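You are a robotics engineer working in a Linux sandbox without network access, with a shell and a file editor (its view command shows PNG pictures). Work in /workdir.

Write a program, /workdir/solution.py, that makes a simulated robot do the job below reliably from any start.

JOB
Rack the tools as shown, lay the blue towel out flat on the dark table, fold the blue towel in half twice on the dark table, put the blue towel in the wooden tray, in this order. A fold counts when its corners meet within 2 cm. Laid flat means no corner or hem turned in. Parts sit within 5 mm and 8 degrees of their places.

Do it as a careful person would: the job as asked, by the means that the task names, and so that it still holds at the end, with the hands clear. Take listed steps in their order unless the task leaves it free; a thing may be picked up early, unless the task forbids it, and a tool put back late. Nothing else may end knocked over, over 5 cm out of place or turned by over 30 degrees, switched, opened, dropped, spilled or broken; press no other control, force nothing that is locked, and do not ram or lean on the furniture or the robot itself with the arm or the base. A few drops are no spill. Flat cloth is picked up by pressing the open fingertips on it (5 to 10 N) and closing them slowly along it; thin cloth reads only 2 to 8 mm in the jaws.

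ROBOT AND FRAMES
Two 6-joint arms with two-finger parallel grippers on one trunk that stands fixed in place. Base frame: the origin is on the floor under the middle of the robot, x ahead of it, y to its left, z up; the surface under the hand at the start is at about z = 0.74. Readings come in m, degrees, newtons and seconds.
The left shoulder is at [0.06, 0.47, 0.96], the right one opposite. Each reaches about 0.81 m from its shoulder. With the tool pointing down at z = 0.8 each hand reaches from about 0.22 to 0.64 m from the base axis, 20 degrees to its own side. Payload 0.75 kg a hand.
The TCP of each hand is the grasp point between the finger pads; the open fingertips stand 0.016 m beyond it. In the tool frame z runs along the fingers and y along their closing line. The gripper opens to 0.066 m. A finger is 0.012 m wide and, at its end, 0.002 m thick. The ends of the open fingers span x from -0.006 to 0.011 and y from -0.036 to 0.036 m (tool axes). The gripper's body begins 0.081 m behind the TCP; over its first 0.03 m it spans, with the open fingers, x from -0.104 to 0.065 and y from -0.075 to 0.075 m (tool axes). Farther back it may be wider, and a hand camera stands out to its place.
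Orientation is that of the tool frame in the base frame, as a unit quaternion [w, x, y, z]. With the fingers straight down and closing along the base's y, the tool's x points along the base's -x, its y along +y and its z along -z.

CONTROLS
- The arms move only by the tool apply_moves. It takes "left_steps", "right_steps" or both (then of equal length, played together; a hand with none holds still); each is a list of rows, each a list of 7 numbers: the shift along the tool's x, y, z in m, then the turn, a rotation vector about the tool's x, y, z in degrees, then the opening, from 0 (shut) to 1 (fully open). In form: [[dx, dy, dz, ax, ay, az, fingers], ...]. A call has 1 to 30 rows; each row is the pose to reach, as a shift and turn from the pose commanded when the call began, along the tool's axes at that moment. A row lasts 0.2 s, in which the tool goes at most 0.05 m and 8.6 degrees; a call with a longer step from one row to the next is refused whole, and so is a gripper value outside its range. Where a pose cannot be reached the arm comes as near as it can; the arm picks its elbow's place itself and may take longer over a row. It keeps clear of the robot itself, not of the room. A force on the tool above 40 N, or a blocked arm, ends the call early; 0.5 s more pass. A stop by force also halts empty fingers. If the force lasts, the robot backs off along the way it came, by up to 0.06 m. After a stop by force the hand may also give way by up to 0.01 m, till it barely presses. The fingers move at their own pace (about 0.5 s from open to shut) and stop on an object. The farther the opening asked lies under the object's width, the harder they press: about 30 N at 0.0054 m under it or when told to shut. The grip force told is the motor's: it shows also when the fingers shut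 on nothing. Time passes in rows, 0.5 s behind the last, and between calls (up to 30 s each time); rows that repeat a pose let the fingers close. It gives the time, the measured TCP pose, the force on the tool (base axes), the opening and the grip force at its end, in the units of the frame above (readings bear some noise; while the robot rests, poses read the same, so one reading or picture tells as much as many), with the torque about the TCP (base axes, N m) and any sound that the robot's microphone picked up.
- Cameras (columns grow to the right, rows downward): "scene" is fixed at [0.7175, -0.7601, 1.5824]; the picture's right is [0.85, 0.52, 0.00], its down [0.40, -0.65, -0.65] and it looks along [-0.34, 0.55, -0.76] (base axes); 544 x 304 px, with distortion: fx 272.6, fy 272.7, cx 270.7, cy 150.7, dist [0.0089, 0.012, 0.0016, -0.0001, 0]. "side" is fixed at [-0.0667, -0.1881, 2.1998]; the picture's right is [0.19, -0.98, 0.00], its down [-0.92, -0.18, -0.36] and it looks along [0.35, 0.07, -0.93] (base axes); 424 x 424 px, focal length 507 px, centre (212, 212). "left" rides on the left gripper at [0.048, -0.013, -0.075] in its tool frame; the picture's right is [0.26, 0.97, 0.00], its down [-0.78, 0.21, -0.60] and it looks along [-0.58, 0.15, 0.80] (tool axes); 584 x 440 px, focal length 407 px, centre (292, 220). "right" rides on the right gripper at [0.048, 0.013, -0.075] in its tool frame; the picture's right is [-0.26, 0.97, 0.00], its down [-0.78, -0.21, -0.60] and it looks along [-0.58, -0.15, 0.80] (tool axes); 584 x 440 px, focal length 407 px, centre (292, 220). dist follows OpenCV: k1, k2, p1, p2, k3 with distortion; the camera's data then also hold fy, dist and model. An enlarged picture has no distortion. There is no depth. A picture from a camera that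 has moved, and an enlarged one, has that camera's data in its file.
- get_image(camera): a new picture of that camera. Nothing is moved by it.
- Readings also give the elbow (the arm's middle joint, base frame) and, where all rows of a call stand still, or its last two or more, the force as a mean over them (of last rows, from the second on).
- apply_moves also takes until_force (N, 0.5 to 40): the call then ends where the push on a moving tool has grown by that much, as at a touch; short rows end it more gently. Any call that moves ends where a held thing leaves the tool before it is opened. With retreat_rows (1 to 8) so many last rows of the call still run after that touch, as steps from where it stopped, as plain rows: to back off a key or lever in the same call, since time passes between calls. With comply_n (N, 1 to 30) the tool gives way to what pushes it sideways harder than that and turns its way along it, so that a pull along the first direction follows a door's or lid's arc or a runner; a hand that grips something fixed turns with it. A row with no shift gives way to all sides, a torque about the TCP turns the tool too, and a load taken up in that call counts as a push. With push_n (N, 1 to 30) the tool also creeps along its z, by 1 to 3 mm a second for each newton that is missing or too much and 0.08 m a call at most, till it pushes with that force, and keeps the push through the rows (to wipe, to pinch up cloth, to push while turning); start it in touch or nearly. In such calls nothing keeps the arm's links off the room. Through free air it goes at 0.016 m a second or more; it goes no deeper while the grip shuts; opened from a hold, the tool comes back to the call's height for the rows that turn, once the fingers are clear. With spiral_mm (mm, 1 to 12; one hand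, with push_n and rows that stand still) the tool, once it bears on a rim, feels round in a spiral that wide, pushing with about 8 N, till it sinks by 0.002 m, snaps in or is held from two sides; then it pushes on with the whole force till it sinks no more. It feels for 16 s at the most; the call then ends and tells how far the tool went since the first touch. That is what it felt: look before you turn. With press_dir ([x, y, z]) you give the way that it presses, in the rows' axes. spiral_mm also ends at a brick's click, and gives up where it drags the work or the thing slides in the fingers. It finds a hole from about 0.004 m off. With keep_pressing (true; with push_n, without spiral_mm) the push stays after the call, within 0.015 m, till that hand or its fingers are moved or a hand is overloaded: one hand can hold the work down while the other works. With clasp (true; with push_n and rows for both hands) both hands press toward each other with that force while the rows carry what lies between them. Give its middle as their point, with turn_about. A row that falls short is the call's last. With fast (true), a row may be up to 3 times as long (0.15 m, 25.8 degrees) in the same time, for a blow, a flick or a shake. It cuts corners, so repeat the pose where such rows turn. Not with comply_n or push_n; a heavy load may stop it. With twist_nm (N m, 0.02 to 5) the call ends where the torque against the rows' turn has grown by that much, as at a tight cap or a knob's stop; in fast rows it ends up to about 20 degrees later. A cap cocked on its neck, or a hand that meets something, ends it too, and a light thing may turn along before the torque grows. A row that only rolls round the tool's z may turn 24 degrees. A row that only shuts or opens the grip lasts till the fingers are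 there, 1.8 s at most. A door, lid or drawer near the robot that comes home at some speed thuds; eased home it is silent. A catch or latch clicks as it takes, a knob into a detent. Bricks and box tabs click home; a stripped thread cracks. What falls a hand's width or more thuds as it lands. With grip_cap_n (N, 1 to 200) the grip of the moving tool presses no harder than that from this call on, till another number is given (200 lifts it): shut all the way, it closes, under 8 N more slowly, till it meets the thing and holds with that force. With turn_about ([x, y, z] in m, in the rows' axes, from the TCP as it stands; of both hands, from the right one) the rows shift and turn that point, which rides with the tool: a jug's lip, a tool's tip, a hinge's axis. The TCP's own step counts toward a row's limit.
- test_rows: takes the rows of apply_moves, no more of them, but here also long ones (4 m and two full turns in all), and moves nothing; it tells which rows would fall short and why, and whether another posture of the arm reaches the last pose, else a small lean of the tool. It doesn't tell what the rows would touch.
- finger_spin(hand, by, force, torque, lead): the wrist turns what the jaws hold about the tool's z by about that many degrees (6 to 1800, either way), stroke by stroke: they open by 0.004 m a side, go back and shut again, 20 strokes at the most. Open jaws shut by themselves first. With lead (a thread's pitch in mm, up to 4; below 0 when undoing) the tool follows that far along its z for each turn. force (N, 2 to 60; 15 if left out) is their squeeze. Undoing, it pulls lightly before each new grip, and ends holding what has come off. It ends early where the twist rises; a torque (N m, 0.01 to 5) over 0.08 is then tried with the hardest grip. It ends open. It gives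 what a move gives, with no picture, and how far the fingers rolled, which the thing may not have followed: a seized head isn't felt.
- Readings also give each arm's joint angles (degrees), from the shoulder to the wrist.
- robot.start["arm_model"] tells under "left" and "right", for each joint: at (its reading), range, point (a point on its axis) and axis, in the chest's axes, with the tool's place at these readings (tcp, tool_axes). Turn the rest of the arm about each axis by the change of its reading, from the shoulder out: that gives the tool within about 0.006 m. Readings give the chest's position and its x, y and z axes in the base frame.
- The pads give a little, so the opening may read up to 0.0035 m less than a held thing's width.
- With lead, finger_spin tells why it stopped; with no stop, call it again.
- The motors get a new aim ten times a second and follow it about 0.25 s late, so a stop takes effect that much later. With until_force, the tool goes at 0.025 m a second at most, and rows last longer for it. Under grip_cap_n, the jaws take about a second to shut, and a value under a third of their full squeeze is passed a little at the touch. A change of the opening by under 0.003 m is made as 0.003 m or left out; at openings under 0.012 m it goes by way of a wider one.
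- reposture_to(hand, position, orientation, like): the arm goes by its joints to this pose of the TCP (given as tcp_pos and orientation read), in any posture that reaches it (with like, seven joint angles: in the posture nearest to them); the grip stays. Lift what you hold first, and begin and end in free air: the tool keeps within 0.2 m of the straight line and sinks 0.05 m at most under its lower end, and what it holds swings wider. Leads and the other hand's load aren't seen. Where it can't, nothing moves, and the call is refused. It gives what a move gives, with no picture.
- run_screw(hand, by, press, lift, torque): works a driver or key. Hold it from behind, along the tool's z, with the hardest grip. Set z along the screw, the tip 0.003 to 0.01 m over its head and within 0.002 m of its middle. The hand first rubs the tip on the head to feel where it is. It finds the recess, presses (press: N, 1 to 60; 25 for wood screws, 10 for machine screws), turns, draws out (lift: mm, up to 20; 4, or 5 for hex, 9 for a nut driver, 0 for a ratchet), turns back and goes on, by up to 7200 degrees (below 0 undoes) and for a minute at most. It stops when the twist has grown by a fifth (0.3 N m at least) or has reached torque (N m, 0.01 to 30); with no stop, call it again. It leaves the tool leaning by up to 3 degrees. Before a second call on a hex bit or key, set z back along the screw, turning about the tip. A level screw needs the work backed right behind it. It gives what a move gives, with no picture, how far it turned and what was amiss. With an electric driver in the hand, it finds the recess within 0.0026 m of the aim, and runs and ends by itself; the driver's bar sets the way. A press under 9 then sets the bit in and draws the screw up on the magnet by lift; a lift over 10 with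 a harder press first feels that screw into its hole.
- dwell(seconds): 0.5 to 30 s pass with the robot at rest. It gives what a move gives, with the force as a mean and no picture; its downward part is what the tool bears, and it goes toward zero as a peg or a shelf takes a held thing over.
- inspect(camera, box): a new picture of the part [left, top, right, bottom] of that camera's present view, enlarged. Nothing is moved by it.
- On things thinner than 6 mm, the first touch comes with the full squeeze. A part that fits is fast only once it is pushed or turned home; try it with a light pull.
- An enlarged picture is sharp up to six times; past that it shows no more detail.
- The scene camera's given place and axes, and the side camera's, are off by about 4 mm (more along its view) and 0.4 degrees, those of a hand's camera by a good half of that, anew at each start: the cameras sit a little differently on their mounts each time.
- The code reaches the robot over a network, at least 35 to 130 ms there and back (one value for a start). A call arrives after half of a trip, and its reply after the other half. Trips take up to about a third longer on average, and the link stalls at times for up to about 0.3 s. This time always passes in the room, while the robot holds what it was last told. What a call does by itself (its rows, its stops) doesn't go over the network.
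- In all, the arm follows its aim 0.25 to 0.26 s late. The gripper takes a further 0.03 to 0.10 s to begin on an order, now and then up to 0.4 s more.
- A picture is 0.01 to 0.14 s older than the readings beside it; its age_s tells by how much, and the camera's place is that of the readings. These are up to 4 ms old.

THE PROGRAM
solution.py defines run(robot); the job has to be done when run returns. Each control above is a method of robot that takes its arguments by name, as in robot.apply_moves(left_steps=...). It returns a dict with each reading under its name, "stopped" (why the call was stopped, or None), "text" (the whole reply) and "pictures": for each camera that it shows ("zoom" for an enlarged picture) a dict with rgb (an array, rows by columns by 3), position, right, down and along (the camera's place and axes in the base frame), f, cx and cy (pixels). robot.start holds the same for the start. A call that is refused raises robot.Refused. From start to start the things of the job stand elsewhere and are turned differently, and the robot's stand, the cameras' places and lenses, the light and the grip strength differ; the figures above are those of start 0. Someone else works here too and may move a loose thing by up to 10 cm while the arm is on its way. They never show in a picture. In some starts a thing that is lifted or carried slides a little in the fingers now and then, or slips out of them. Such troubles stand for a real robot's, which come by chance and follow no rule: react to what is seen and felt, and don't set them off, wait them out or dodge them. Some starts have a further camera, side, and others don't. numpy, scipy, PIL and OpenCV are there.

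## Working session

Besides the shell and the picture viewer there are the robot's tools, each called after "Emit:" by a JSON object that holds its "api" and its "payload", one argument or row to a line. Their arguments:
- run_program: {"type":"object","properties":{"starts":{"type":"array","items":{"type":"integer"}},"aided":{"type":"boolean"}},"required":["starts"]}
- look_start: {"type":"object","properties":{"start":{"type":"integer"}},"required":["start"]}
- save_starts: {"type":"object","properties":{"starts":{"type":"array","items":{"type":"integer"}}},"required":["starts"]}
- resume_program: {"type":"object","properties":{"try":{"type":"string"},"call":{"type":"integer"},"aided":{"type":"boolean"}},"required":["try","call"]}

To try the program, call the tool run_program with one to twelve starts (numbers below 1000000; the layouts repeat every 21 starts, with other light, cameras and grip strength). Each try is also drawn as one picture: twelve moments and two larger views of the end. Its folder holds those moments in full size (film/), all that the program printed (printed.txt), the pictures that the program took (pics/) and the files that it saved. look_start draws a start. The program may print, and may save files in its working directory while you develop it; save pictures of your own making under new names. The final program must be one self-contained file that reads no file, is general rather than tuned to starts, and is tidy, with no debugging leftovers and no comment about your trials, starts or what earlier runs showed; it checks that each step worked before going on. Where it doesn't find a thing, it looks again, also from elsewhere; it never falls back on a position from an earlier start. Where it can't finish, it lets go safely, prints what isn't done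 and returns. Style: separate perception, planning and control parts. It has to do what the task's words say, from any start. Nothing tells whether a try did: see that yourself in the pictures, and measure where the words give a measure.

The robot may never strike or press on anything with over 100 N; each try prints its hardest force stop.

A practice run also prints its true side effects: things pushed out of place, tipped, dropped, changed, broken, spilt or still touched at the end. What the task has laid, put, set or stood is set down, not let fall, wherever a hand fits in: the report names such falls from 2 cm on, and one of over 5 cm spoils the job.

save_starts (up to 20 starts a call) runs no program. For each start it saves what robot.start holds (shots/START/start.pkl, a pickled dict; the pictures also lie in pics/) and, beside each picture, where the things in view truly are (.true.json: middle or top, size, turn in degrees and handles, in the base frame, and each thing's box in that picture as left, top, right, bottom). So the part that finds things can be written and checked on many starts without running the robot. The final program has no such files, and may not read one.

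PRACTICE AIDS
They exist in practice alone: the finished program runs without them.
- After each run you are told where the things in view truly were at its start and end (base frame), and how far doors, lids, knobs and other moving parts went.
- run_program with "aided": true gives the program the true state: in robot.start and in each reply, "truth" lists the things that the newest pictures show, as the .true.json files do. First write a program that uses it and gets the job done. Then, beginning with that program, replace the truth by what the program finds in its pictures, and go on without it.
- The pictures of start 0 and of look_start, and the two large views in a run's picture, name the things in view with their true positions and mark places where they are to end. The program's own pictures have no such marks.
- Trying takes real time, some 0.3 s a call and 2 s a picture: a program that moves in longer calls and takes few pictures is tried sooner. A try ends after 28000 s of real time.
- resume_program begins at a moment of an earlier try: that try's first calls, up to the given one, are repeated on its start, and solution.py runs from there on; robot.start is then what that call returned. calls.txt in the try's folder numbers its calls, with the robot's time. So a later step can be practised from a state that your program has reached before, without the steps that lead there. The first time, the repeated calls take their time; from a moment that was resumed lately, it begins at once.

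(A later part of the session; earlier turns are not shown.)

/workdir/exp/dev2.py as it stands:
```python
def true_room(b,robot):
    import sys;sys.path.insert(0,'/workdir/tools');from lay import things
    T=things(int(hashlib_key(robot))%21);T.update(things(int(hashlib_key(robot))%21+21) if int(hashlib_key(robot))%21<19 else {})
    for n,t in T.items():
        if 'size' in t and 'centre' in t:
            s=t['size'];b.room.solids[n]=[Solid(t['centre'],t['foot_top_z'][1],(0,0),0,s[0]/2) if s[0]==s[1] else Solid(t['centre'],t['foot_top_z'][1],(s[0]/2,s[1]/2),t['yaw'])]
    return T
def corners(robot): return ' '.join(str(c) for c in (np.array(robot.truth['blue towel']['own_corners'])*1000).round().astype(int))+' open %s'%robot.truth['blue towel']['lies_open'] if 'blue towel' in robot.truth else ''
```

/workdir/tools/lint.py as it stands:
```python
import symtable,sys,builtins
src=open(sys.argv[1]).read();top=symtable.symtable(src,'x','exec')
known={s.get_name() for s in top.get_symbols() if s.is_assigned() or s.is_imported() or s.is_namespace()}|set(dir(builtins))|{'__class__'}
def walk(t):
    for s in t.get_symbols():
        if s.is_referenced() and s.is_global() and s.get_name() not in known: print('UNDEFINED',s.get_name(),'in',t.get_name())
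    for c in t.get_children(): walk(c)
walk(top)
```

```bash
cd /workdir; wc -l src/*.py exp/dev*.py exp/f4.py; cat exp/f4.py; cat tools/build.sh
```

```text
   297 src/a_geometry.py
   224 src/b_views.py
   114 src/c_things.py
   190 src/d_thing_sight.py
   234 src/e_towel_sight.py
   174 src/g_planning.py
   160 src/h_towel_plan.py
    96 src/i_rack_plan.py
   272 src/m_control.py
    93 src/p_survey.py
   261 src/q_rack.py
   448 src/r_towel.py
    54 exp/dev.py
     8 exp/dev2.py
    70 exp/dev3.py
     8 exp/f4.py
  2703 total
TMAX=1e9
def main(robot):
    b,_=boot(robot);T=true_room(b,robot);W=TowelWork(b,np.array([.41,-.03]))
    if int(hashlib_key(robot))%21==14: b.room.solids.pop('shaker cap')
    VAR.update(inset=.007,back=.024)
    e,w=plan_strip(b.planners,b.room);note(e,w)
    m=W.map_towel();W.fold_sheet(m,e,w);W.place=e-.066*w;m=W.map_towel();note('FOLD1',spread_of(robot))
    W.fold_strip2(m,w,np.array([.45,-.03]));W.place=np.array([.39,-.03]);m=W.map_towel();note('FOLD2',spread_of(robot))
#!/bin/bash
cd /workdir; (echo 'import os;os.environ["OMP_NUM_THREADS"]=os.environ["OPENBLAS_NUM_THREADS"]="1"'; cat src/*.py exp/dev.py exp/dev2.py exp/dev3.py "$@") > solution.py; python3 -m py_compile solution.py
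python3 tools/lint.py solution.py; echo -n 0 > exp/counter
```

```bash
cd /workdir; cat src/r_towel.py
```

```text
# ======================================================================================
# Control: the towel
# ======================================================================================

class TowelWork:
    """Spreads, folds and puts away the towel."""

    def __init__(self, body, place):
        self.body, self.arms, self.planners, self.room = body, body.arms, body.planners, body.room
        self.place = place
        self.inner = {}
        self.misses = []

    def holds(self, hand):
        return self.arms[hand].grip == 0 and self.arms[hand].width > 0.001

    def park(self, *hands):
        goals = {}
        for hand in hands:
            model, place = self.body.models[hand], np.array([0.36, SIDE[hand] * 0.34, 1.06])
            goals[hand] = model.inverse(Pose(place, attitude(model.heading(place), 10.0)))
        self.body.travel({hand: goal for hand, goal in goals.items() if np.abs(goal - self.arms[hand].command).max() > 1.0})

    def view_from_above(self, hand, place, distance, avoid=()):
        spot = at_height(place, TABLE_Z)
        goal = self.planners[hand].viewpoint(spot, distance, 10.0, avoid=avoid)
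        if goal is None:
            return None
        self.body.travel({hand: goal}, hold=2, grips={hand: MAX_OPENING})
        return self.body.look(hand)

    def map_towel(self, hands=HANDS, least=2):
        """Look at the towel from above till its whole outline is seen."""
        views, target = [], self.place
        for _ in range(5):
            hand = min(hands, key=lambda h: length(target - self.body.models[h].shoulder[:2]) + 0.1 * sum(v.model.hand == h for v in views))
            if OTHER[hand] in hands and length(self.arms[OTHER[hand]].pose.p[:2] - target) < 0.25:
                self.park(OTHER[hand])
            view = self.view_from_above(hand, target, 0.40, [v.pose.p for v in views])
            if view is None:
                break
            views.append(view)
            towel = TowelMap(views)
            if not towel.found:
                continue
            self.place, unseen = towel.centre, towel.unseen_rim()
            if len(unseen) < 10 and len(views) >= least:
                break
            target = towel.centre if len(unseen) < 10 else (towel.centre + unseen[np.argmax(length(unseen - towel.centre))]) / 2
        towel = TowelMap(views)
        note('MAP area %.3f misfit %.4f' % (towel.area / TOWEL_LONG / TOWEL_SHORT, towel.misfit(towel.rectangle().size)), towel.rectangle().size, [round(c.flaw, 1) for c in towel.corners()], corners(self.body.robot))  #DEV
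        return towel

    def work_fingers(self, hands, openings, force, inward, **how):
        """Take the pressing fingers through these openings while the hands go so far toward their inner fingers."""
        first = self.arms[next(iter(hands))].grip
        t = (openings - first) / (openings[-1] - first + 1e-9)
        quiver = np.outer(np.arange(len(t)) % 2, np.eye(6)[5]) * 0.6 * (inward == 0)
        rows = {hand: resampled(self.arms[hand].model.straight(self.arms[hand].command, self.aim_inward(hand, inward)), t) + quiver for hand in hands}
        self.body.play(rows, dict.fromkeys(hands, openings), **self.body.pushing(hands, force), **how)

    def inward(self, hand):
        return self.inner[hand] * unit(self.arms[hand].aim.R[:2, 1])

    def aim_inward(self, hand, distance):
        return Pose(self.arms[hand].aim.p + at_height(distance * self.inward(hand), 0.0), self.arms[hand].aim.R)

    def close_on_cloth(self, targets, force, anchored, opening=PINCH_OPENING):
        """From just above the targets: press the open fingertips on the cloth and close them slowly along it."""
        for height in (0.01, -0.001):
            self.body.settle({hand: raised(t, height) for hand, t in targets.items()}, grips=dict.fromkeys(targets, opening))
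        self.body.press(targets, force, 4)
        for hand in targets: show(self.body, hand, 'pressed %s' % (self.arms[hand].pose.p - targets[hand].p))  #DEV
        self.work_fingers(targets, np.append(np.linspace(opening, 0.0, 9)[1:], [0.0] * 3), force, anchored * opening / 2, grip_cap_n=CLOTH_SQUEEZE)
        for cap in (0.8 * CLOTH_SQUEEZE, CLOTH_SQUEEZE):
            weak = [hand for hand in targets if self.holds(hand) and self.arms[hand].squeeze < 0.5 * CLOTH_SQUEEZE]
            if weak:
                self.body.set_grips(dict.fromkeys(weak, 0.0), grip_cap_n=cap)
        note('pinched', *['%s %.1f/%.0f' % (h, self.arms[h].width * 1e3, self.arms[h].squeeze) for h in targets])  #DEV

    def hover(self, pinches, opening=PINCH_OPENING):
        """Bring the open hands over their pinches; returns the tool poses on the cloth."""
        if pinches is None:
            note('no pinch plan')  #DEV
            raise Slip
        targets = {hand: self.body.models[hand].forward(pinch.posture) for hand, pinch in pinches.items()}
        self.inner.update({hand: pinch.inner for hand, pinch in pinches.items()})
        close = len(targets) == 2 and length(targets["left"].p - targets["right"].p) < 0.2
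        for back, aside, height in [(0.02, 0.08, 0.09)] * bool(close) + [(0.0, 0.0, 0.06)]:
            self.body.travel({hand: self.body.models[hand].inverse(Pose(t.p + [-back, aside * SIDE[hand], height], t.R)) for hand, t in targets.items()},
                             hold=1, grips=dict.fromkeys(pinches, opening), gap=0.02)
        return targets

    def pinch(self, targets, anchored=False):
        """Pinch the cloth below the hands; a hand that gets none of it tries again, with more weight on one finger."""
        self.body.settle({hand: raised(t, 0.028) for hand, t in targets.items()})
        for force, lean in ((8.0, 0.0), (10.0, 1.0), (10.0, -1.0)):
            self.close_on_cloth({hand: Pose(t.p, t.R @ turn(0, lean)) for hand, t in targets.items()}, force, anchored)
            for hand in targets: self.body.look(hand)  #DEV
            targets = {hand: t for hand, t in targets.items() if not self.holds(hand)}
            if not targets:
                return
            self.open_on_cloth(targets, anchored * PINCH_OPENING / 2)
            self.body.lift(targets, 0.04)
        self.misses += [t.p[:2] for t in targets.values()]
        raise Slip

    def plan(self, places, **how):
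        busy = any(self.holds(hand) for hand in HANDS if hand not in places)
        return plan_pinches(self.planners, places, other=None if busy else False, **how)

    def pinch_tip(self, hand, tip, later_turn=0.0):
        self.pinch(self.hover(self.plan({hand: (tip.place + TIP_DEPTH * tip.inward, tip.inward, 0.0, later_turn)})))

    def lower(self, hands, height, shift=np.zeros(2), floor=CLOTH_Z):
        """Bring the fingertips down to this height over the floor."""
        self.body.settle({hand: tool_at(at_height(self.arms[hand].fingertip[:2] + shift, floor + height), self.arms[hand].pose.R) for hand in hands})

    def open_on_cloth(self, hands, outward):
        """Opened while they press and go so far outward, the fingers pull their pleat smooth again."""
        self.work_fingers(hands, np.append(np.linspace(0.012, PINCH_OPENING, 7), PINCH_OPENING), 5.0, -outward, grip_cap_n=NO_CAP)

    def let_go(self, hands):
        """Open the fingers and draw them up."""
        self.body.set_grips(dict.fromkeys(hands, 0.025), grip_cap_n=NO_CAP)
        self.body.lift(hands, 0.09)

    def yaws(self, turned=0.0):
        return {hand: yaw_of(arm.aim.R) + turned for hand, arm in self.arms.items()}

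    def carry(self, middle, z, apart, yaws, speed=0.15, hold=0, upright=False):
        """Bring the hands either side of the middle, so far apart from right to left; their distance changes evenly."""
        goals = plan_holds(self.planners, {hand: at_height(middle + SIDE[hand] * apart / 2, z) for hand in yaws}, yaws, upright)
        paths = {hand: self.body.models[hand].glide(self.arms[hand].command, goal) for hand, goal in goals.items()}
        if len(goals) == 2:
            t = np.linspace(0.0, 1.0, PATH_POINTS)[:, None]
            tools = {hand: self.body.models[hand].forward(paths[hand]) for hand in HANDS}
            left, right = (tools[hand].p + tools[hand].R @ FINGERTIP for hand in HANDS)
            span = unit(left - right) * ((1 - t) * length(left[0] - right[0]) + t * length(apart))
            paths = {hand: self.body.models[hand].glide(paths[hand][0], goals[hand], (left + right + SIDE[hand] * span) / 2 - tools[hand].R @ FINGERTIP)
                     for hand in HANDS}
        self.body.follow(paths, speed, hold)
        if not all(self.holds(hand) for hand in goals):
            note('LOST')  #DEV
            raise Slip

    def holding(self):
        return [hand for hand in HANDS if self.holds(hand)]

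    def grips(self):
        """The middle between the fingertips that hold the cloth, and the way from the right one to the left."""
        tips = np.array([self.arms[hand].fingertip[:2] for hand in self.holding()])
        return tips.mean(0), tips[0] - tips[-1]

    def hoist(self, drop, longest=0.0, turned=None):
        """Lift the cloth till it hangs free, and draw it taut between the hands, to this span at the most."""
        yaws, (middle, apart) = {hand: self.yaws()[hand] for hand in self.holding()}, self.grips()
        for height, speed in ((0.05, 0.1), (drop + 0.09, 0.18)):
            self.carry(middle, CLOTH_Z + height, apart, yaws, speed)
        span, gain = length(apart), np.inf
        while span < longest - 0.008 and gain > 0.016:
            self.carry(middle, CLOTH_Z + drop + 0.09, unit(apart) * min(span + 0.03, longest), yaws, hold=1)
            gain = length(self.grips()[1]) - span
            span += gain
            note('stretch', span, gain, longest)  #DEV
        turned = wrap(90.0 - bearing(apart)) if turned is None else turned
        return Hang({hand: yaw + turned for hand, yaw in yaws.items()}, span * direction(bearing(apart) + turned), drop)

    def bring(self, hang, middle, height, speed=0.12, **how):
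        """Bring the hands either side of this place, at this height over the table."""
        self.carry(np.asarray(middle), CLOTH_Z + height, hang.apart, hang.yaws, speed, **how)

    def sway(self, hang, middle):
        """Swing the cloth to and fro, so that what lies on top of it falls down."""
        self.bring(hang, middle, hang.drop + 0.09, 0.15)
        swing = 0.035 * np.append(np.tile([1.0, 0.0, -1.0, 0.0], 3), [0.0] * 3)
        aims = {hand: self.arms[hand].aim for hand in hang.yaws}
        self.body.play({hand: self.body.models[hand].inverse(Pose(aim.p + np.outer(swing, [1.0, 0.0, 0.0]), aim.R)) for hand, aim in aims.items()})

    def lay_forward(self, hang, end, back=0.0):
        """Let the cloth down before the table, so much farther back, and draw it over the edge till the hands are at the end."""
        start, height = np.array([BEFORE_TABLE - back, end[1]]), min(hang.drop - 0.05, end[0] - BEFORE_TABLE - 0.11)
        self.bring(hang, start + 2.0 * back * AHEAD, hang.drop + 0.08, 0.15, hold=3)
        note('hung', corners(self.body.robot) if self.body.look('scene') else 0)  #DEV
        if back:
            self.bring(hang, start, hang.drop + 0.03, hold=1)
        self.bring(hang, start, height)
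        note('dipped', corners(self.body.robot) if self.body.look('scene') else 0)  #DEV
        self.bring(hang, end - (height + 0.025) * AHEAD, height)
        self.bring(hang, end - 0.02 * AHEAD, 0.025, 0.10, upright=True)
        self.lower(hang.yaws, 0.007, 0.02 * AHEAD)
        note('down', corners(self.body.robot) if self.body.look('scene') else 0, [(self.arms[h].fingertip[:2] * 1e3).round() for h in hang.yaws])  #DEV
        self.let_go(hang.yaws)

    def lay_along(self, hang, end, way):
        """Let the cloth down on the table while the hands go this way to the end."""
        run = hang.drop + PINCH_OPENING / 2 + DRAW
        self.bring(hang, end - run * way, hang.drop + 0.05, 0.15, hold=3)
        note('hung', corners(self.body.robot) if self.body.look('scene') else 0)  #DEV
        self.bring(hang, end - (run - 0.01) * way, hang.drop + 0.015, 0.08)
        self.bring(hang, end - 0.05 * way, 0.03, 0.10)
        self.bring(hang, end - 0.02 * way, 0.02, 0.10, upright=True)
        self.lower(hang.yaws, 0.007, 0.02 * way)
        note('down', corners(self.body.robot) if self.body.look('scene') else 0, [(self.arms[h].fingertip[:2] * 1e3).round() for h in hang.yaws])  #DEV
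        self.let_go(hang.yaws)

    def lay_backward(self, hang, y):
        """Draw the cloth down toward the robot and let go past the table's edge, where the held hem can hang straight."""
        x = BEFORE_TABLE + 0.015
        self.bring(hang, (x + hang.drop + 0.07, y), hang.drop + 0.06, 0.15, hold=3)
        note('hung', corners(self.body.robot) if self.body.look('scene') else 0)  #DEV
        for ahead, height in ((hang.drop + 0.06, hang.drop + 0.01), (hang.drop, hang.drop - 0.02), (0.02, 0.035), (0.0, 0.02)):
            self.bring(hang, (x + ahead, y), height)
        note('edge', corners(self.body.robot) if self.body.look('scene') else 0, [(self.arms[h].fingertip * 1e3).round() for h in hang.yaws])  #DEV
        self.let_go(hang.yaws)

    def set_down(self, centre):
        """Put on the table whatever the hands still hold, and open them."""
        idle = [hand for hand in HANDS if not self.holds(hand)]
        for hand in idle:
            if self.arms[hand].grip == 0 or self.arms[hand].fingertip[2] < TABLE_Z + 0.03:
                self.let_go([hand])
        for hand in HANDS:
            arm = self.arms[hand]
            if self.holds(hand) and arm.fingertip[2] > TABLE_Z + 0.08:
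                self.park(*idle)
                with suppress(Slip):
                    for z in (max(arm.fingertip[2], TABLE_Z + 0.40), TABLE_Z + 0.04):
                        self.carry(centre + [0.03, 0.05 * SIDE[hand]], z, np.zeros(2), {hand: self.yaws()[hand]})
            if arm.grip == 0:
                self.let_go([hand])

    def pick_heap(self, towel):
        """Pinch an outer tip of the heap with the right hand, a true corner if one shows."""
        rim = towel.outline[::6]
        share, inward, _ = towel.around(rim)
        places = rim + TIP_DEPTH * inward
        cost = 12.0 * share + sum(2.0 * (length(places - miss) < 0.04) for miss in self.misses)
        cost -= sum(1.5 * (length(rim - corner.place) < 0.008) for corner in towel.corners() if corner.flaw < 1.0)
        found = self.plan({"right": (places, inward, cost)})
        if found is None:
            raise Trouble("the towel is out of reach")
        self.park("left")
        self.pinch(self.hover(found))

    def hang_and_draw(self, tip, way):
        """Let the towel hang from the right hand, then draw it over the table's edge so that its lowest tip trails."""
        arm, none = self.arms["right"], np.zeros(2)
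        shoulder, here = arm.model.shoulder[:2], arm.fingertip[:2]
        entry = tip - way * (tip[0] - BEFORE_TABLE) / way[0]
        self.carry(shoulder + unit(here - shoulder) * min(length(here - shoulder), 0.58), 1.20, none, {"right": self.yaws()["right"]}, 0.2)
        for place, z in ((entry, 1.19), (entry, 1.04), (tip + 0.06 * way, 1.04), (tip + 0.38 * way, 0.775)):
            self.carry(place, z, none, {"right": bearing(way) + 90.0 * np.sign(self.inner["right"])}, 0.18)
        self.lower(["right"], 0.006, 0.015 * way)

    def trailing_corner(self, target, way):
        """The far end of the towel that the right hand has drawn out, as the left hand's camera shows it."""
        views = []
        for _ in range(3):
            views.append(self.view_from_above("left", target, 0.30, [v.pose.p for v in views]))
            if views[-1] is None:
                break
            towel = TowelMap(views)
            if not towel.found:
                target = target + 0.08 * way
                continue
            target = towel.outline[np.argmax(length(towel.outline - self.arms["right"].fingertip[:2]))]
            tip = towel.tip_near(target, 0.02)
            if tip is not None:
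                return towel.corner(tip)
        raise Slip

    def hold_two_points(self, towel):
        """Draw the towel out by tip after tip till it trails by its diagonal, and take the far end with the left hand."""
        tip, way = plan_lane(self.planners, self.room)
        self.pick_heap(towel)
        for least in (0.36, 0.35, 0.30, 0.28):
            self.hang_and_draw(tip, way)
            corner = self.trailing_corner(tip + 0.03 * way, way)
            reach = length(corner.place - self.arms["right"].fingertip[:2])
            note('tip', corner, reach, corners(self.body.robot))  #DEV
            if reach > least:
                self.pinch_tip("left", corner, wrap(-90.0 - bearing(way)))
                return
            self.let_go(["right"])
            self.park("left")
            self.pinch_tip("right", corner)
        raise Slip

    def lay_doubled(self, towel, centre):
        """Lay the towel from the ends of a diagonal, so that its other corners lie open."""
        self.hold_two_points(towel)
        hang = self.hoist(0.21, TOWEL_DIAGONAL - 2 * TIP_DEPTH - PINCH_OPENING + 0.015)
        self.sway(hang, centre - 0.06 * AHEAD)
        self.lay_forward(hang, centre + 0.10 * AHEAD, 0.01)

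    def lay_by_hem(self, towel, centre):
        """Take the best open long edge by its ends, and lay the towel down from it with the same face up.

        Returns False if no such edge is within reach.
        """
        hems = [hem for hem in towel.hems_from_corners() + towel.hems_on_outline() if hem.length > 0.25]
        note('hems', [(h.length, [(e.place, e.flaw) for e in h.ends]) for h in hems])  #DEV
        for hem in sorted(hems, key=lambda h: sum(0.02 * max(end.flaw, 1.0) + 0.01 * end.place[0] for end in h.ends) - min(h.length, TOWEL_LONG - 0.015)):
            ends = dict(zip(HANDS, sorted(hem.ends, key=lambda end: -end.place[1])))
            apart = ends["left"].place - ends["right"].place
            found = self.plan({hand: (*grip_at(end), 0.0, wrap(90.0 - bearing(apart))) for hand, end in ends.items()}, slack=15.0, anchored=True)
            if found is None:
                continue
            self.pinch(self.hover(found), anchored=True)
            drop = np.hypot(TOWEL_SHORT - HEM_INSET - PINCH_OPENING / 2, max(TOWEL_LONG - hem.length - 0.03, 0.0))
            hang = self.hoist(drop, length(self.grips()[1]) + max(TOWEL_LONG - length(apart), 0.0))
            if min(hem.ends, key=lambda end: end.flaw).inward @ across(apart) < 0:
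                self.lay_backward(hang, centre[1])
            else:
                self.lay_forward(hang, centre + (drop - TOWEL_SHORT / 2) * AHEAD)
            return True
        return False

    def pull_in(self, towel, centre):
        """Press on the far corners of the towel that hangs over the table's edge, and drag it onto the table."""
        far = {hand: towel.outline[np.argmax(towel.outline @ [1.0, SIDE[hand]])] for hand in HANDS}
        aside = np.clip(centre[1] - (far["left"][1] + far["right"][1]) / 2, -0.03, 0.03)
        shifts = {hand: np.array([np.clip(centre[0] + TOWEL_SHORT / 2 - far[hand][0], 0.02, 0.14), aside + 0.004 * SIDE[hand]]) for hand in HANDS}
        found = self.plan({hand: (far[hand] - [0.02, 0.035 * SIDE[hand]], LEFTWARD, 0.0, 0.0, 45.0, False, shifts[hand]) for hand in HANDS})
        if found is None:
            return False
        targets = self.hover(found, 0.02)
        for height in (0.028, 0.01, -0.001):
            self.body.settle({hand: raised(t, height) for hand, t in targets.items()})
        self.body.press(HANDS, 6.0, 4)
        self.body.shift({hand: Pose(arm.aim.p + at_height(shifts[hand], 0.0), arm.aim.R) for hand, arm in self.arms.items()}, 0.05, 1, push_n=6.0)
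        note('pulled', shifts, [(self.arms[h].fingertip - targets[h].p - targets[h].R @ FINGERTIP) for h in HANDS])  #DEV
        self.body.lift(HANDS, 0.09)
        return True

    def spread(self, centre):
        """Work the towel till it lies flat, and return its map."""
        hem_tries, pulls, shortfall = 0, 0, 0.015
        for _ in range(30):
            towel = self.map_towel()
            if towel.is_flat(shortfall):
                return towel
            share = towel.area / (TOWEL_LONG * TOWEL_SHORT)
            shortfall = min(shortfall + 0.005 * (share > 0.96), 0.025)
            with suppress(Slip):
                pulls = pulls + 1 if share > 0.35 and towel.outline[:, 0].min() < TABLE_FRONT + 0.006 and pulls < 2 else 0
                if not (pulls and self.pull_in(towel, centre)):
                    hem_tries = 1 if share > 0.85 else hem_tries + 1
                    if not (share > 0.3 and hem_tries <= 3 and self.lay_by_hem(towel, centre)):
                        hem_tries = 0
                        self.lay_doubled(towel, centre)
            self.set_down(centre)
            self.place = centre
        raise Trouble("the towel does not come to lie flat")

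    def fold_sheet(self, towel, end, onward):
        """Lift the flat towel by the ends of its middle stripe, and lay it with its halves on each other."""
        box = towel.rectangle()
        along, way = box.axes[0] * np.sign(box.axes[0][1]), box.axes[1]
        places = {hand: towel.middle_line(box.centre + SIDE[hand] * (box.size[0] / 2 - 0.025) * along, way) for hand in HANDS}
        targets = self.hover(self.plan({hand: (place, way) for hand, place in places.items()}, slack=0.0))
        bias = towel.middle_from_stripe(way)
        for hand, target in targets.items():
            step = way_to_stripe([self.body.look(hand)], (target.p + target.R @ FINGERTIP)[:2], way)
            note('stripe', hand, step, bias)  #DEV
            if step is not None:
                targets[hand] = Pose(target.p + at_height((step + bias) * way, 0.0), target.R)
        self.pinch(targets)
        turned = wrap(bearing(across(onward) * np.sign(onward[1])) - bearing(self.grips()[1]))
        self.lay_along(self.hoist((TOWEL_SHORT - PINCH_OPENING) / 2, turned=turned), end - PINCH_OPENING / 2 * onward, onward)

    def fold_strip2(self, towel, closed, end):
        """Lift the strip by both ends of its middle line, at its open side by the lower layer, and lay its halves on each other."""
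        box = towel.rectangle()
        way, leftward = box.axes[0], box.axes[1] * np.sign(box.axes[1][1])
        opener = "right" if closed @ leftward > 0 else "left"
        inward = {hand: -SIDE[hand] * leftward for hand in HANDS}
        inside = {hand: towel.middle_line(box.centre - (box.size[1] / 2 - 0.03) * inward[hand], way) for hand in HANDS}
        edges = {hand: towel.edge_from(inside[hand], -inward[hand]) for hand in HANDS}
        targets = self.hover(choose_together(self.planners, {hand: ridge_choices(self.planners[hand], edges[hand] + VAR['inset'] * inward[hand], inward[hand]) for hand in HANDS}))
        for hand, target in targets.items():
            step = TowelMap([self.body.look(hand)], CLOTH_Z + 0.001).edge_from(inside[hand], -inward[hand]) - edges[hand]
            note('edge', hand, edges[hand], step, 'tilt', np.degrees(np.arccos(-target.R[2, 2])))  #DEV
            targets[hand] = Pose(target.p + at_height(step * (length(step) < 0.012), 0.0), target.R)
        self.push_back(opener, targets[opener], inward[opener])
        self.pinch(targets)
        note('gathered', corners(self.body.robot), spread_of(self.body.robot))  #DEV
        self.lay_forward(self.hoist((TOWEL_LONG - PINCH_OPENING) / 2), end)

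    def push_back(self, hand, target, inward):
        """Slide the upper layer's edge inward, so that the lower layer lies bare at the target."""
        arm = self.arms[hand]
        for height in (0.028, 0.01, 0.001):
            self.body.settle({hand: Pose(target.p + at_height(0.004 * inward, height), target.R)})
        self.body.press([hand], 4.0, 3)
        self.body.look(hand)  #DEV
        self.body.shift({hand: Pose(arm.aim.p + at_height(VAR['back'] * inward, 0.0), arm.aim.R)}, 0.04, 1, **self.body.pushing([hand], 4.0))
        self.body.look(hand)  #DEV
        self.body.lift([hand], 0.03)
        self.body.look(hand)  #DEV
        note('pushed', corners(self.body.robot), spread_of(self.body.robot))  #DEV

    def fold_strip(self, towel, end):
        """Lift the strip by the middle of its fold, so that its halves hang together, and lay it with that point at the end."""
        box = towel.rectangle()
        way, outward = box.axes[0], box.axes[1] * np.sign(box.axes[1][0])
        place = towel.middle_line(box.centre + (box.size[1] / 2 - 0.03) * outward, way)
        place = towel.edge_from(place, outward) - FOLD_INSET * outward
        plans = [(self.plan({hand: (place, way, 0.0, -90.0 * SIDE[hand])}, slack=0.0), hand) for hand in HANDS]
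        found, hand = min(plans, key=lambda plan: plan[0][plan[1]].cost if plan[0] else np.inf)
        self.park(OTHER[hand])
        self.pinch(self.hover(found))
        note('gathered', corners(self.body.robot), spread_of(self.body.robot))  #DEV
        self.lay_forward(self.hoist(PACKET_DROP, turned=wrap(-90.0 * SIDE[hand] - self.yaws()[hand])), end, 0.015)

    def take_packet(self, towel):
        """Pinch the closed corner of the folded towel. Returns the ways out through that corner and along its long edge."""
        box = towel.rectangle()
        axes = box.axes * np.sign(box.axes[:, :1])
        outward, inside = unit(axes.sum(0)), box.centre + (box.size / 2 - 0.025) @ axes
        corner = towel.edge_from(inside, outward)
        self.park("left")
        along = VAR.get('along')
        if along:
            target = self.hover(self.plan({"right": (corner - (along - PINCH_OPENING / 2) * outward, -outward)}, slack=15.0, anchored=True))["right"]
        else:
            target = self.hover(self.plan({"right": (corner - VAR['side'] * outward, across(outward))}, slack=20.0))["right"]
        step = TowelMap([self.body.look("right")], CLOTH_Z + 0.004).edge_from(inside, outward) - corner
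        note('corner', corner, step)  #DEV
        self.pinch({"right": Pose(target.p + at_height(step * (length(step) < 0.012), 0.0), target.R)}, anchored=bool(along))
        note('gathered', corners(self.body.robot), spread_of(self.body.robot))  #DEV
        return unit(box.size @ axes), -axes[0]

    def into_tray(self, towel, tray):
        """Take the folded towel by its closed corner and draw it over a corner of the tray's rim."""
        outward, long_edge = self.take_packet(towel)
        way, yaw = plan_way_in(self.planners["right"], tray, outward, long_edge, self.yaws()["right"])
        note('way', bearing(way), yaw, self.yaws()["right"])  #DEV
        hang, rim = self.hoist(PACKET_DROP, turned=yaw - self.yaws()["right"]), tray.centre - 0.154 * way
        self.bring(hang, rim - 0.06 * way, PACKET_DROP + 0.09, 0.15, hold=3)
        for along, height in ((-0.06, PACKET_DROP + 0.02), (0.02, PACKET_DROP), (0.10, 0.11), (0.19, 0.06), (0.23, 0.035)):
            note('tray', (corners(self.body.robot), spread_of(self.body.robot)) if self.body.look('scene') else 0)  #DEV
            self.bring(hang, rim + along * way, height, upright=height < 0.05)
        self.lower(["right"], 0.008, 0.012 * way, TABLE_Z + 0.008)
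        self.let_go(["right"])
```

```bash
cd /workdir; cat src/h_towel_plan.py
```

```text
# ======================================================================================
# Planning: where and how to work the towel
# ======================================================================================

PINCH_OPENING = 0.056
CLOTH_SQUEEZE = 15.0
TIP_DEPTH = 0.040  # from a tip of the cloth to the middle of a pinch that closes toward it
SIDE_INSET, HEM_INSET = 0.022, 0.036  # from the short and the long edge to the middle of a pinch at a true corner
DRAW = 0.03  # so far laid cloth is drawn on, to pull it straight
FINGER_CORNER = np.array([0.008, 0.0, TIP_LENGTH])
FOLD_INSET = 0.011  # from the first fold to the pinch that makes the second
TILT_CREEP = 0.00012  # for each degree of tilt, pressed fingers end so much farther out
BEFORE_TABLE = TABLE_FRONT - 0.04  # cloth that hangs here is wiped straight by the table's edge as it is drawn on
AHEAD, LEFTWARD = np.eye(2)
PACKET_DROP = 0.20  # by so much the twice folded towel hangs from a pinch at its closed corner

# A posture on the cloth, and the side (along the tool's y) of the inner finger.
Pinch = namedtuple("Pinch", "posture inner cost")
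# The yaws of the hands that hold the cloth, the way from the right one to the left, and how far the cloth hangs down.
Hang = namedtuple("Hang", "yaws apart drop")


def beyond_reach(planner, places, reach):
    return np.maximum(length(places - planner.model.shoulder[:2]) - reach, 0.0)


def plan_lane(planners, room):
    """A free strip along which the right hand can draw out the towel: where its tip is to end, and the direction."""
    x, y, angle = options(np.arange(0.33, 0.44, 0.01), np.arange(-0.12, 0.20, 0.01), np.arange(-60.0, -19.0, 5.0))
    tip, way = np.stack([x, y], -1), direction(angle)
    entry = tip - way * ((x - BEFORE_TABLE) / way[:, 0])[:, None]
    strip = entry[:, None] + np.linspace(0.0, 1.0, 14)[:, None] * (tip + 0.39 * way - entry)[:, None]
    cost = np.maximum(0.10 - room.distance(at_height(strip, TABLE_Z), ["base plate"]), 0.0).max(-1)
    cost += 2.0 * (beyond_reach(planners["right"], entry, 0.70) + beyond_reach(planners["right"], strip[:, -1], 0.66)
                   + beyond_reach(planners["left"], tip + 0.06 * way, 0.58))
    best = np.argmin(cost + 0.01 * np.abs(angle + 45.0) / 20 + 0.05 * length(tip - [0.36, 0.04]))
    return tip[best], way[best]


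def plan_spot(planners, room):
    """Middle of the place for the flat towel, whose long edges run along the table's front edge."""
    centre = np.stack(options(np.arange(0.415, 0.426, 0.005), np.arange(-0.20, 0.16, 0.005)), -1)
    half = np.array([TOWEL_SHORT, TOWEL_LONG]) / 2
    cost = 2.0 * room.crowding(centre - 0.02 * AHEAD, half + 0.02 * AHEAD, 0.04) + 0.4 * room.crowding(centre, half, 0.10)
    for hand in HANDS:
        hold = centre + (half - 0.025) * [1.0, SIDE[hand]]
        cost += (beyond_reach(planners[hand], hold, 0.56) / 0.15) ** 2 + 0.5 * room.crowding(hold, 0.0, 0.10, over=0.85)
    return centre[np.argmin(cost + 0.2 * length(centre - [0.42, -0.02]))]


def plan_strip(planners, room):
    """Where the middle of the first fold is to lie, and the way in which it is drawn there.

    The strip has to lie so far turned that both hands can take it side by side for the second fold.
    """
    x, y, angle = options(np.arange(0.40, 0.56, 0.01), np.arange(-0.20, 0.20, 0.01), np.append(np.arange(40.0, 91.0, 5.0), np.arange(-140.0, -89.0, 5.0)))
    fold, way = np.stack([x, y], -1), direction(angle)
    leftward, near = way * np.sign(way[:, 1:]), across(way) * np.sign(way[:, 1:])
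    start, middle = fold - (TOWEL_SHORT / 2 + DRAW) * way, fold - TOWEL_SHORT / 4 * way
    rim = ((start + fold) / 2)[:, None] + np.einsum("ij,kjl->kil", square_rim(9) * [TOWEL_SHORT / 2 + DRAW, TOWEL_LONG], np.stack([way, near], 1))
    cost = (np.maximum(0.04 - room.distance(at_height(rim, TABLE_Z), ["base plate"]).min(-1), 0.0) / 0.02) ** 2
    cost += (np.maximum(TABLE_FRONT + 0.015 - middle[:, 0] + np.abs(way) @ [TOWEL_SHORT / 4, TOWEL_LONG / 2], 0.0) / 0.01) ** 2
    for hand in HANDS:
        for place in (start, fold):
            hold = place + SIDE[hand] * (TOWEL_LONG / 2 - 0.025) * near
            cost += (beyond_reach(planners[hand], hold, 0.60) / 0.08) ** 2 + 2.0 * room.crowding(hold, 0.0, 0.12, over=0.85)
        wrist = middle + SIDE[hand] * 0.19 * leftward
        cost += (beyond_reach(planners[hand], wrist, 0.54) / 0.04) ** 2 + 2.0 * room.crowding(wrist, 0.0, 0.10, over=0.85)
    best = np.argmin(cost)
    note('strip cost', cost[best])  #DEV
    return fold[best], way[best]


def ridge_choices(planner, place, inward):
    """Postures for a pinch along an edge, with the hand tilted outward and the lower corners of its fingers at the place."""
    tilt = np.arange(22.0, 41.0, 3.0)
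    poses = tool_at(at_height(place - TILT_CREEP * np.outer(tilt, inward), CLOTH_Z), attitude(bearing(inward), tilt), FINGER_CORNER)
    return [Pinch(choice.posture, 1.0, choice.cost)
            for choice in planner.ranked(poses, tilt / 30, gap=0.006, most=10, opening=PINCH_OPENING, touch_table=True, other=False)]


def pinch_choices(planner, places, inward, cost=0.0, later_turn=0.0, slack=25.0, anchored=False, onward=0.0, z=CLOTH_Z, **how):
    """Postures for a pinch at one of the places that closes about along the inward way, the best first.

    The fingers start either side of the place and meet there; if anchored, they meet where the inner one starts.
    The hand has to be able to go on by the onward shift.
    """
    places, inward = np.atleast_2d(places), np.atleast_2d(inward)
    index, flip, off, tilt = options(np.arange(len(places)), (-90.0, 90.0), np.unique(np.linspace(-slack, slack, 11)), np.arange(-24.0, 43.0, 6.0))
    closing = bearing(inward)[index] + off
    follow = direction(closing) * anchored * PINCH_OPENING / 2 + onward
    creep = direction(closing + flip) * TILT_CREEP * tilt[:, None]
    poses = tool_at(at_height(places[index] - creep, z), attitude(closing + flip, tilt))
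    roll = wrap(closing + flip - planner.model.heading(places[index]))
    cost = (np.broadcast_to(cost, len(places))[index] + np.abs(off) / 20 + np.abs(tilt) / 30 + np.abs(roll) / 200
            + np.maximum(np.maximum(np.abs(roll), np.abs(roll + later_turn)) - 110.0, 0.0) / 20)
    fine = planner.usable(Pose(poses.p + at_height(follow, 0.0), poses.R))[1] > 0
    fine &= places[index, 0] - np.abs(direction(closing)[:, 0]) * PINCH_OPENING / 2 > TABLE_FRONT + 0.008
    return [Pinch(choice.posture, -np.sign(flip[choice.index]), choice.cost)
            for choice in planner.ranked(poses, np.where(fine, cost, np.inf), gap=0.006, most=40, opening=PINCH_OPENING, touch_table=True, **how)]


def grip_at(corner):
    """Place and inward way of a pinch at this end of a long edge. At a true corner it closes along the short edge."""
    if corner.flaw >= ROUGH:
        return corner.place + TIP_DEPTH * corner.inward, corner.inward
    short_edge = across(corner.long_edge) * np.sign(across(corner.long_edge) @ corner.inward)
    return corner.place + SIDE_INSET * corner.long_edge + HEM_INSET * short_edge, short_edge


def plan_pinches(planners, places, **how):
    """A Pinch for each hand at its (places, inward ways[, cost, later turn]), or None."""
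    return choose_together(planners, {hand: pinch_choices(planners[hand], *place, **how) for hand, place in places.items()})


def hold_choices(planner, place, yaw, slack, upright):
    """Postures with the fingertips at the place and about this yaw; if upright, both tips are at the same height."""
    heading, now = planner.model.heading(place), planner.arm.aim.R[:, 2]
    off, toward, angle = options(np.linspace(-slack, slack, 5), (0.0, 180.0) if upright else np.arange(-80.0, 81.0, 20.0), np.arange(0.0, 100.0, 6.0))
    poses = tool_at(place, tipped(yaw + off, toward + (yaw + off if upright else heading), angle))
    cost = np.abs(off) / 15 + angle / 40 + length(poses.R[:, :, 2] - now) * 2.0
    return planner.ranked(poses, cost, gap=0.005, most=60, touch_table=True, other=False)


def plan_holds(planners, places, yaws, upright=False):
    """Postures in which the hands hold the cloth at these places."""
    for slack, level in ((10.0, upright), (10.0, False), (60.0, False)):
        found = choose_together(planners, {hand: hold_choices(planners[hand], places[hand], yaw, slack, level) for hand, yaw in yaws.items()})
        if found is not None:
            return {hand: choice.posture for hand, choice in found.items()}
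    note("no hold", places, yaws, {h: len(hold_choices(planners[h], places[h], yaws[h], 60.0, False)) for h in yaws})  #DEV
    raise Trouble("the arms cannot hold the towel there")


def plan_packet(planners, room):
    """Where the closed corner of the twice folded towel is to lie, for the right hand to take it from there."""
    corner = np.stack(options([0.49], np.arange(-0.14, 0.10, 0.005)), -1)
    cost = room.crowding(corner - 0.14 * AHEAD, (0.14, 0.11), 0.05)
    return corner[np.argmin(cost + (beyond_reach(planners["right"], corner, 0.56) / 0.10) ** 2)]


def plan_way_in(planner, tray, outward, long_edge, yaw):
    """The diagonal along which to draw the packet into the tray, and the hand's yaw for that.

    The packet is held at this yaw by its outward corner, from which its long edge runs the given way.
    """
    def cost(plan):
        way, new_yaw, flipped = plan
        ends = at_height(tray.centre + np.outer([-0.21, 0.09], way), TABLE_Z + np.array([PACKET_DROP, 0.02]))
        roll = np.abs(wrap(new_yaw - planner.model.heading(ends))).max()
        return 0.5 * flipped + roll / 100 + sum(10.0 * (not hold_choices(planner, end, new_yaw, 10.0, False)) for end in ends)

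    plans = []
    for along, aside in product((1.0, -1.0), repeat=2):
        way = unit([along * TOWEL_LONG, aside * TOWEL_SHORT] @ tray.axes)
        flipped = (across(way) @ tray.axes[0] * -along) * (across(outward) @ long_edge) < 0
        plans.append((way, yaw + bearing(way) - bearing(outward) + 180.0 * flipped, flipped))
    return min(plans, key=cost)[:2]
```

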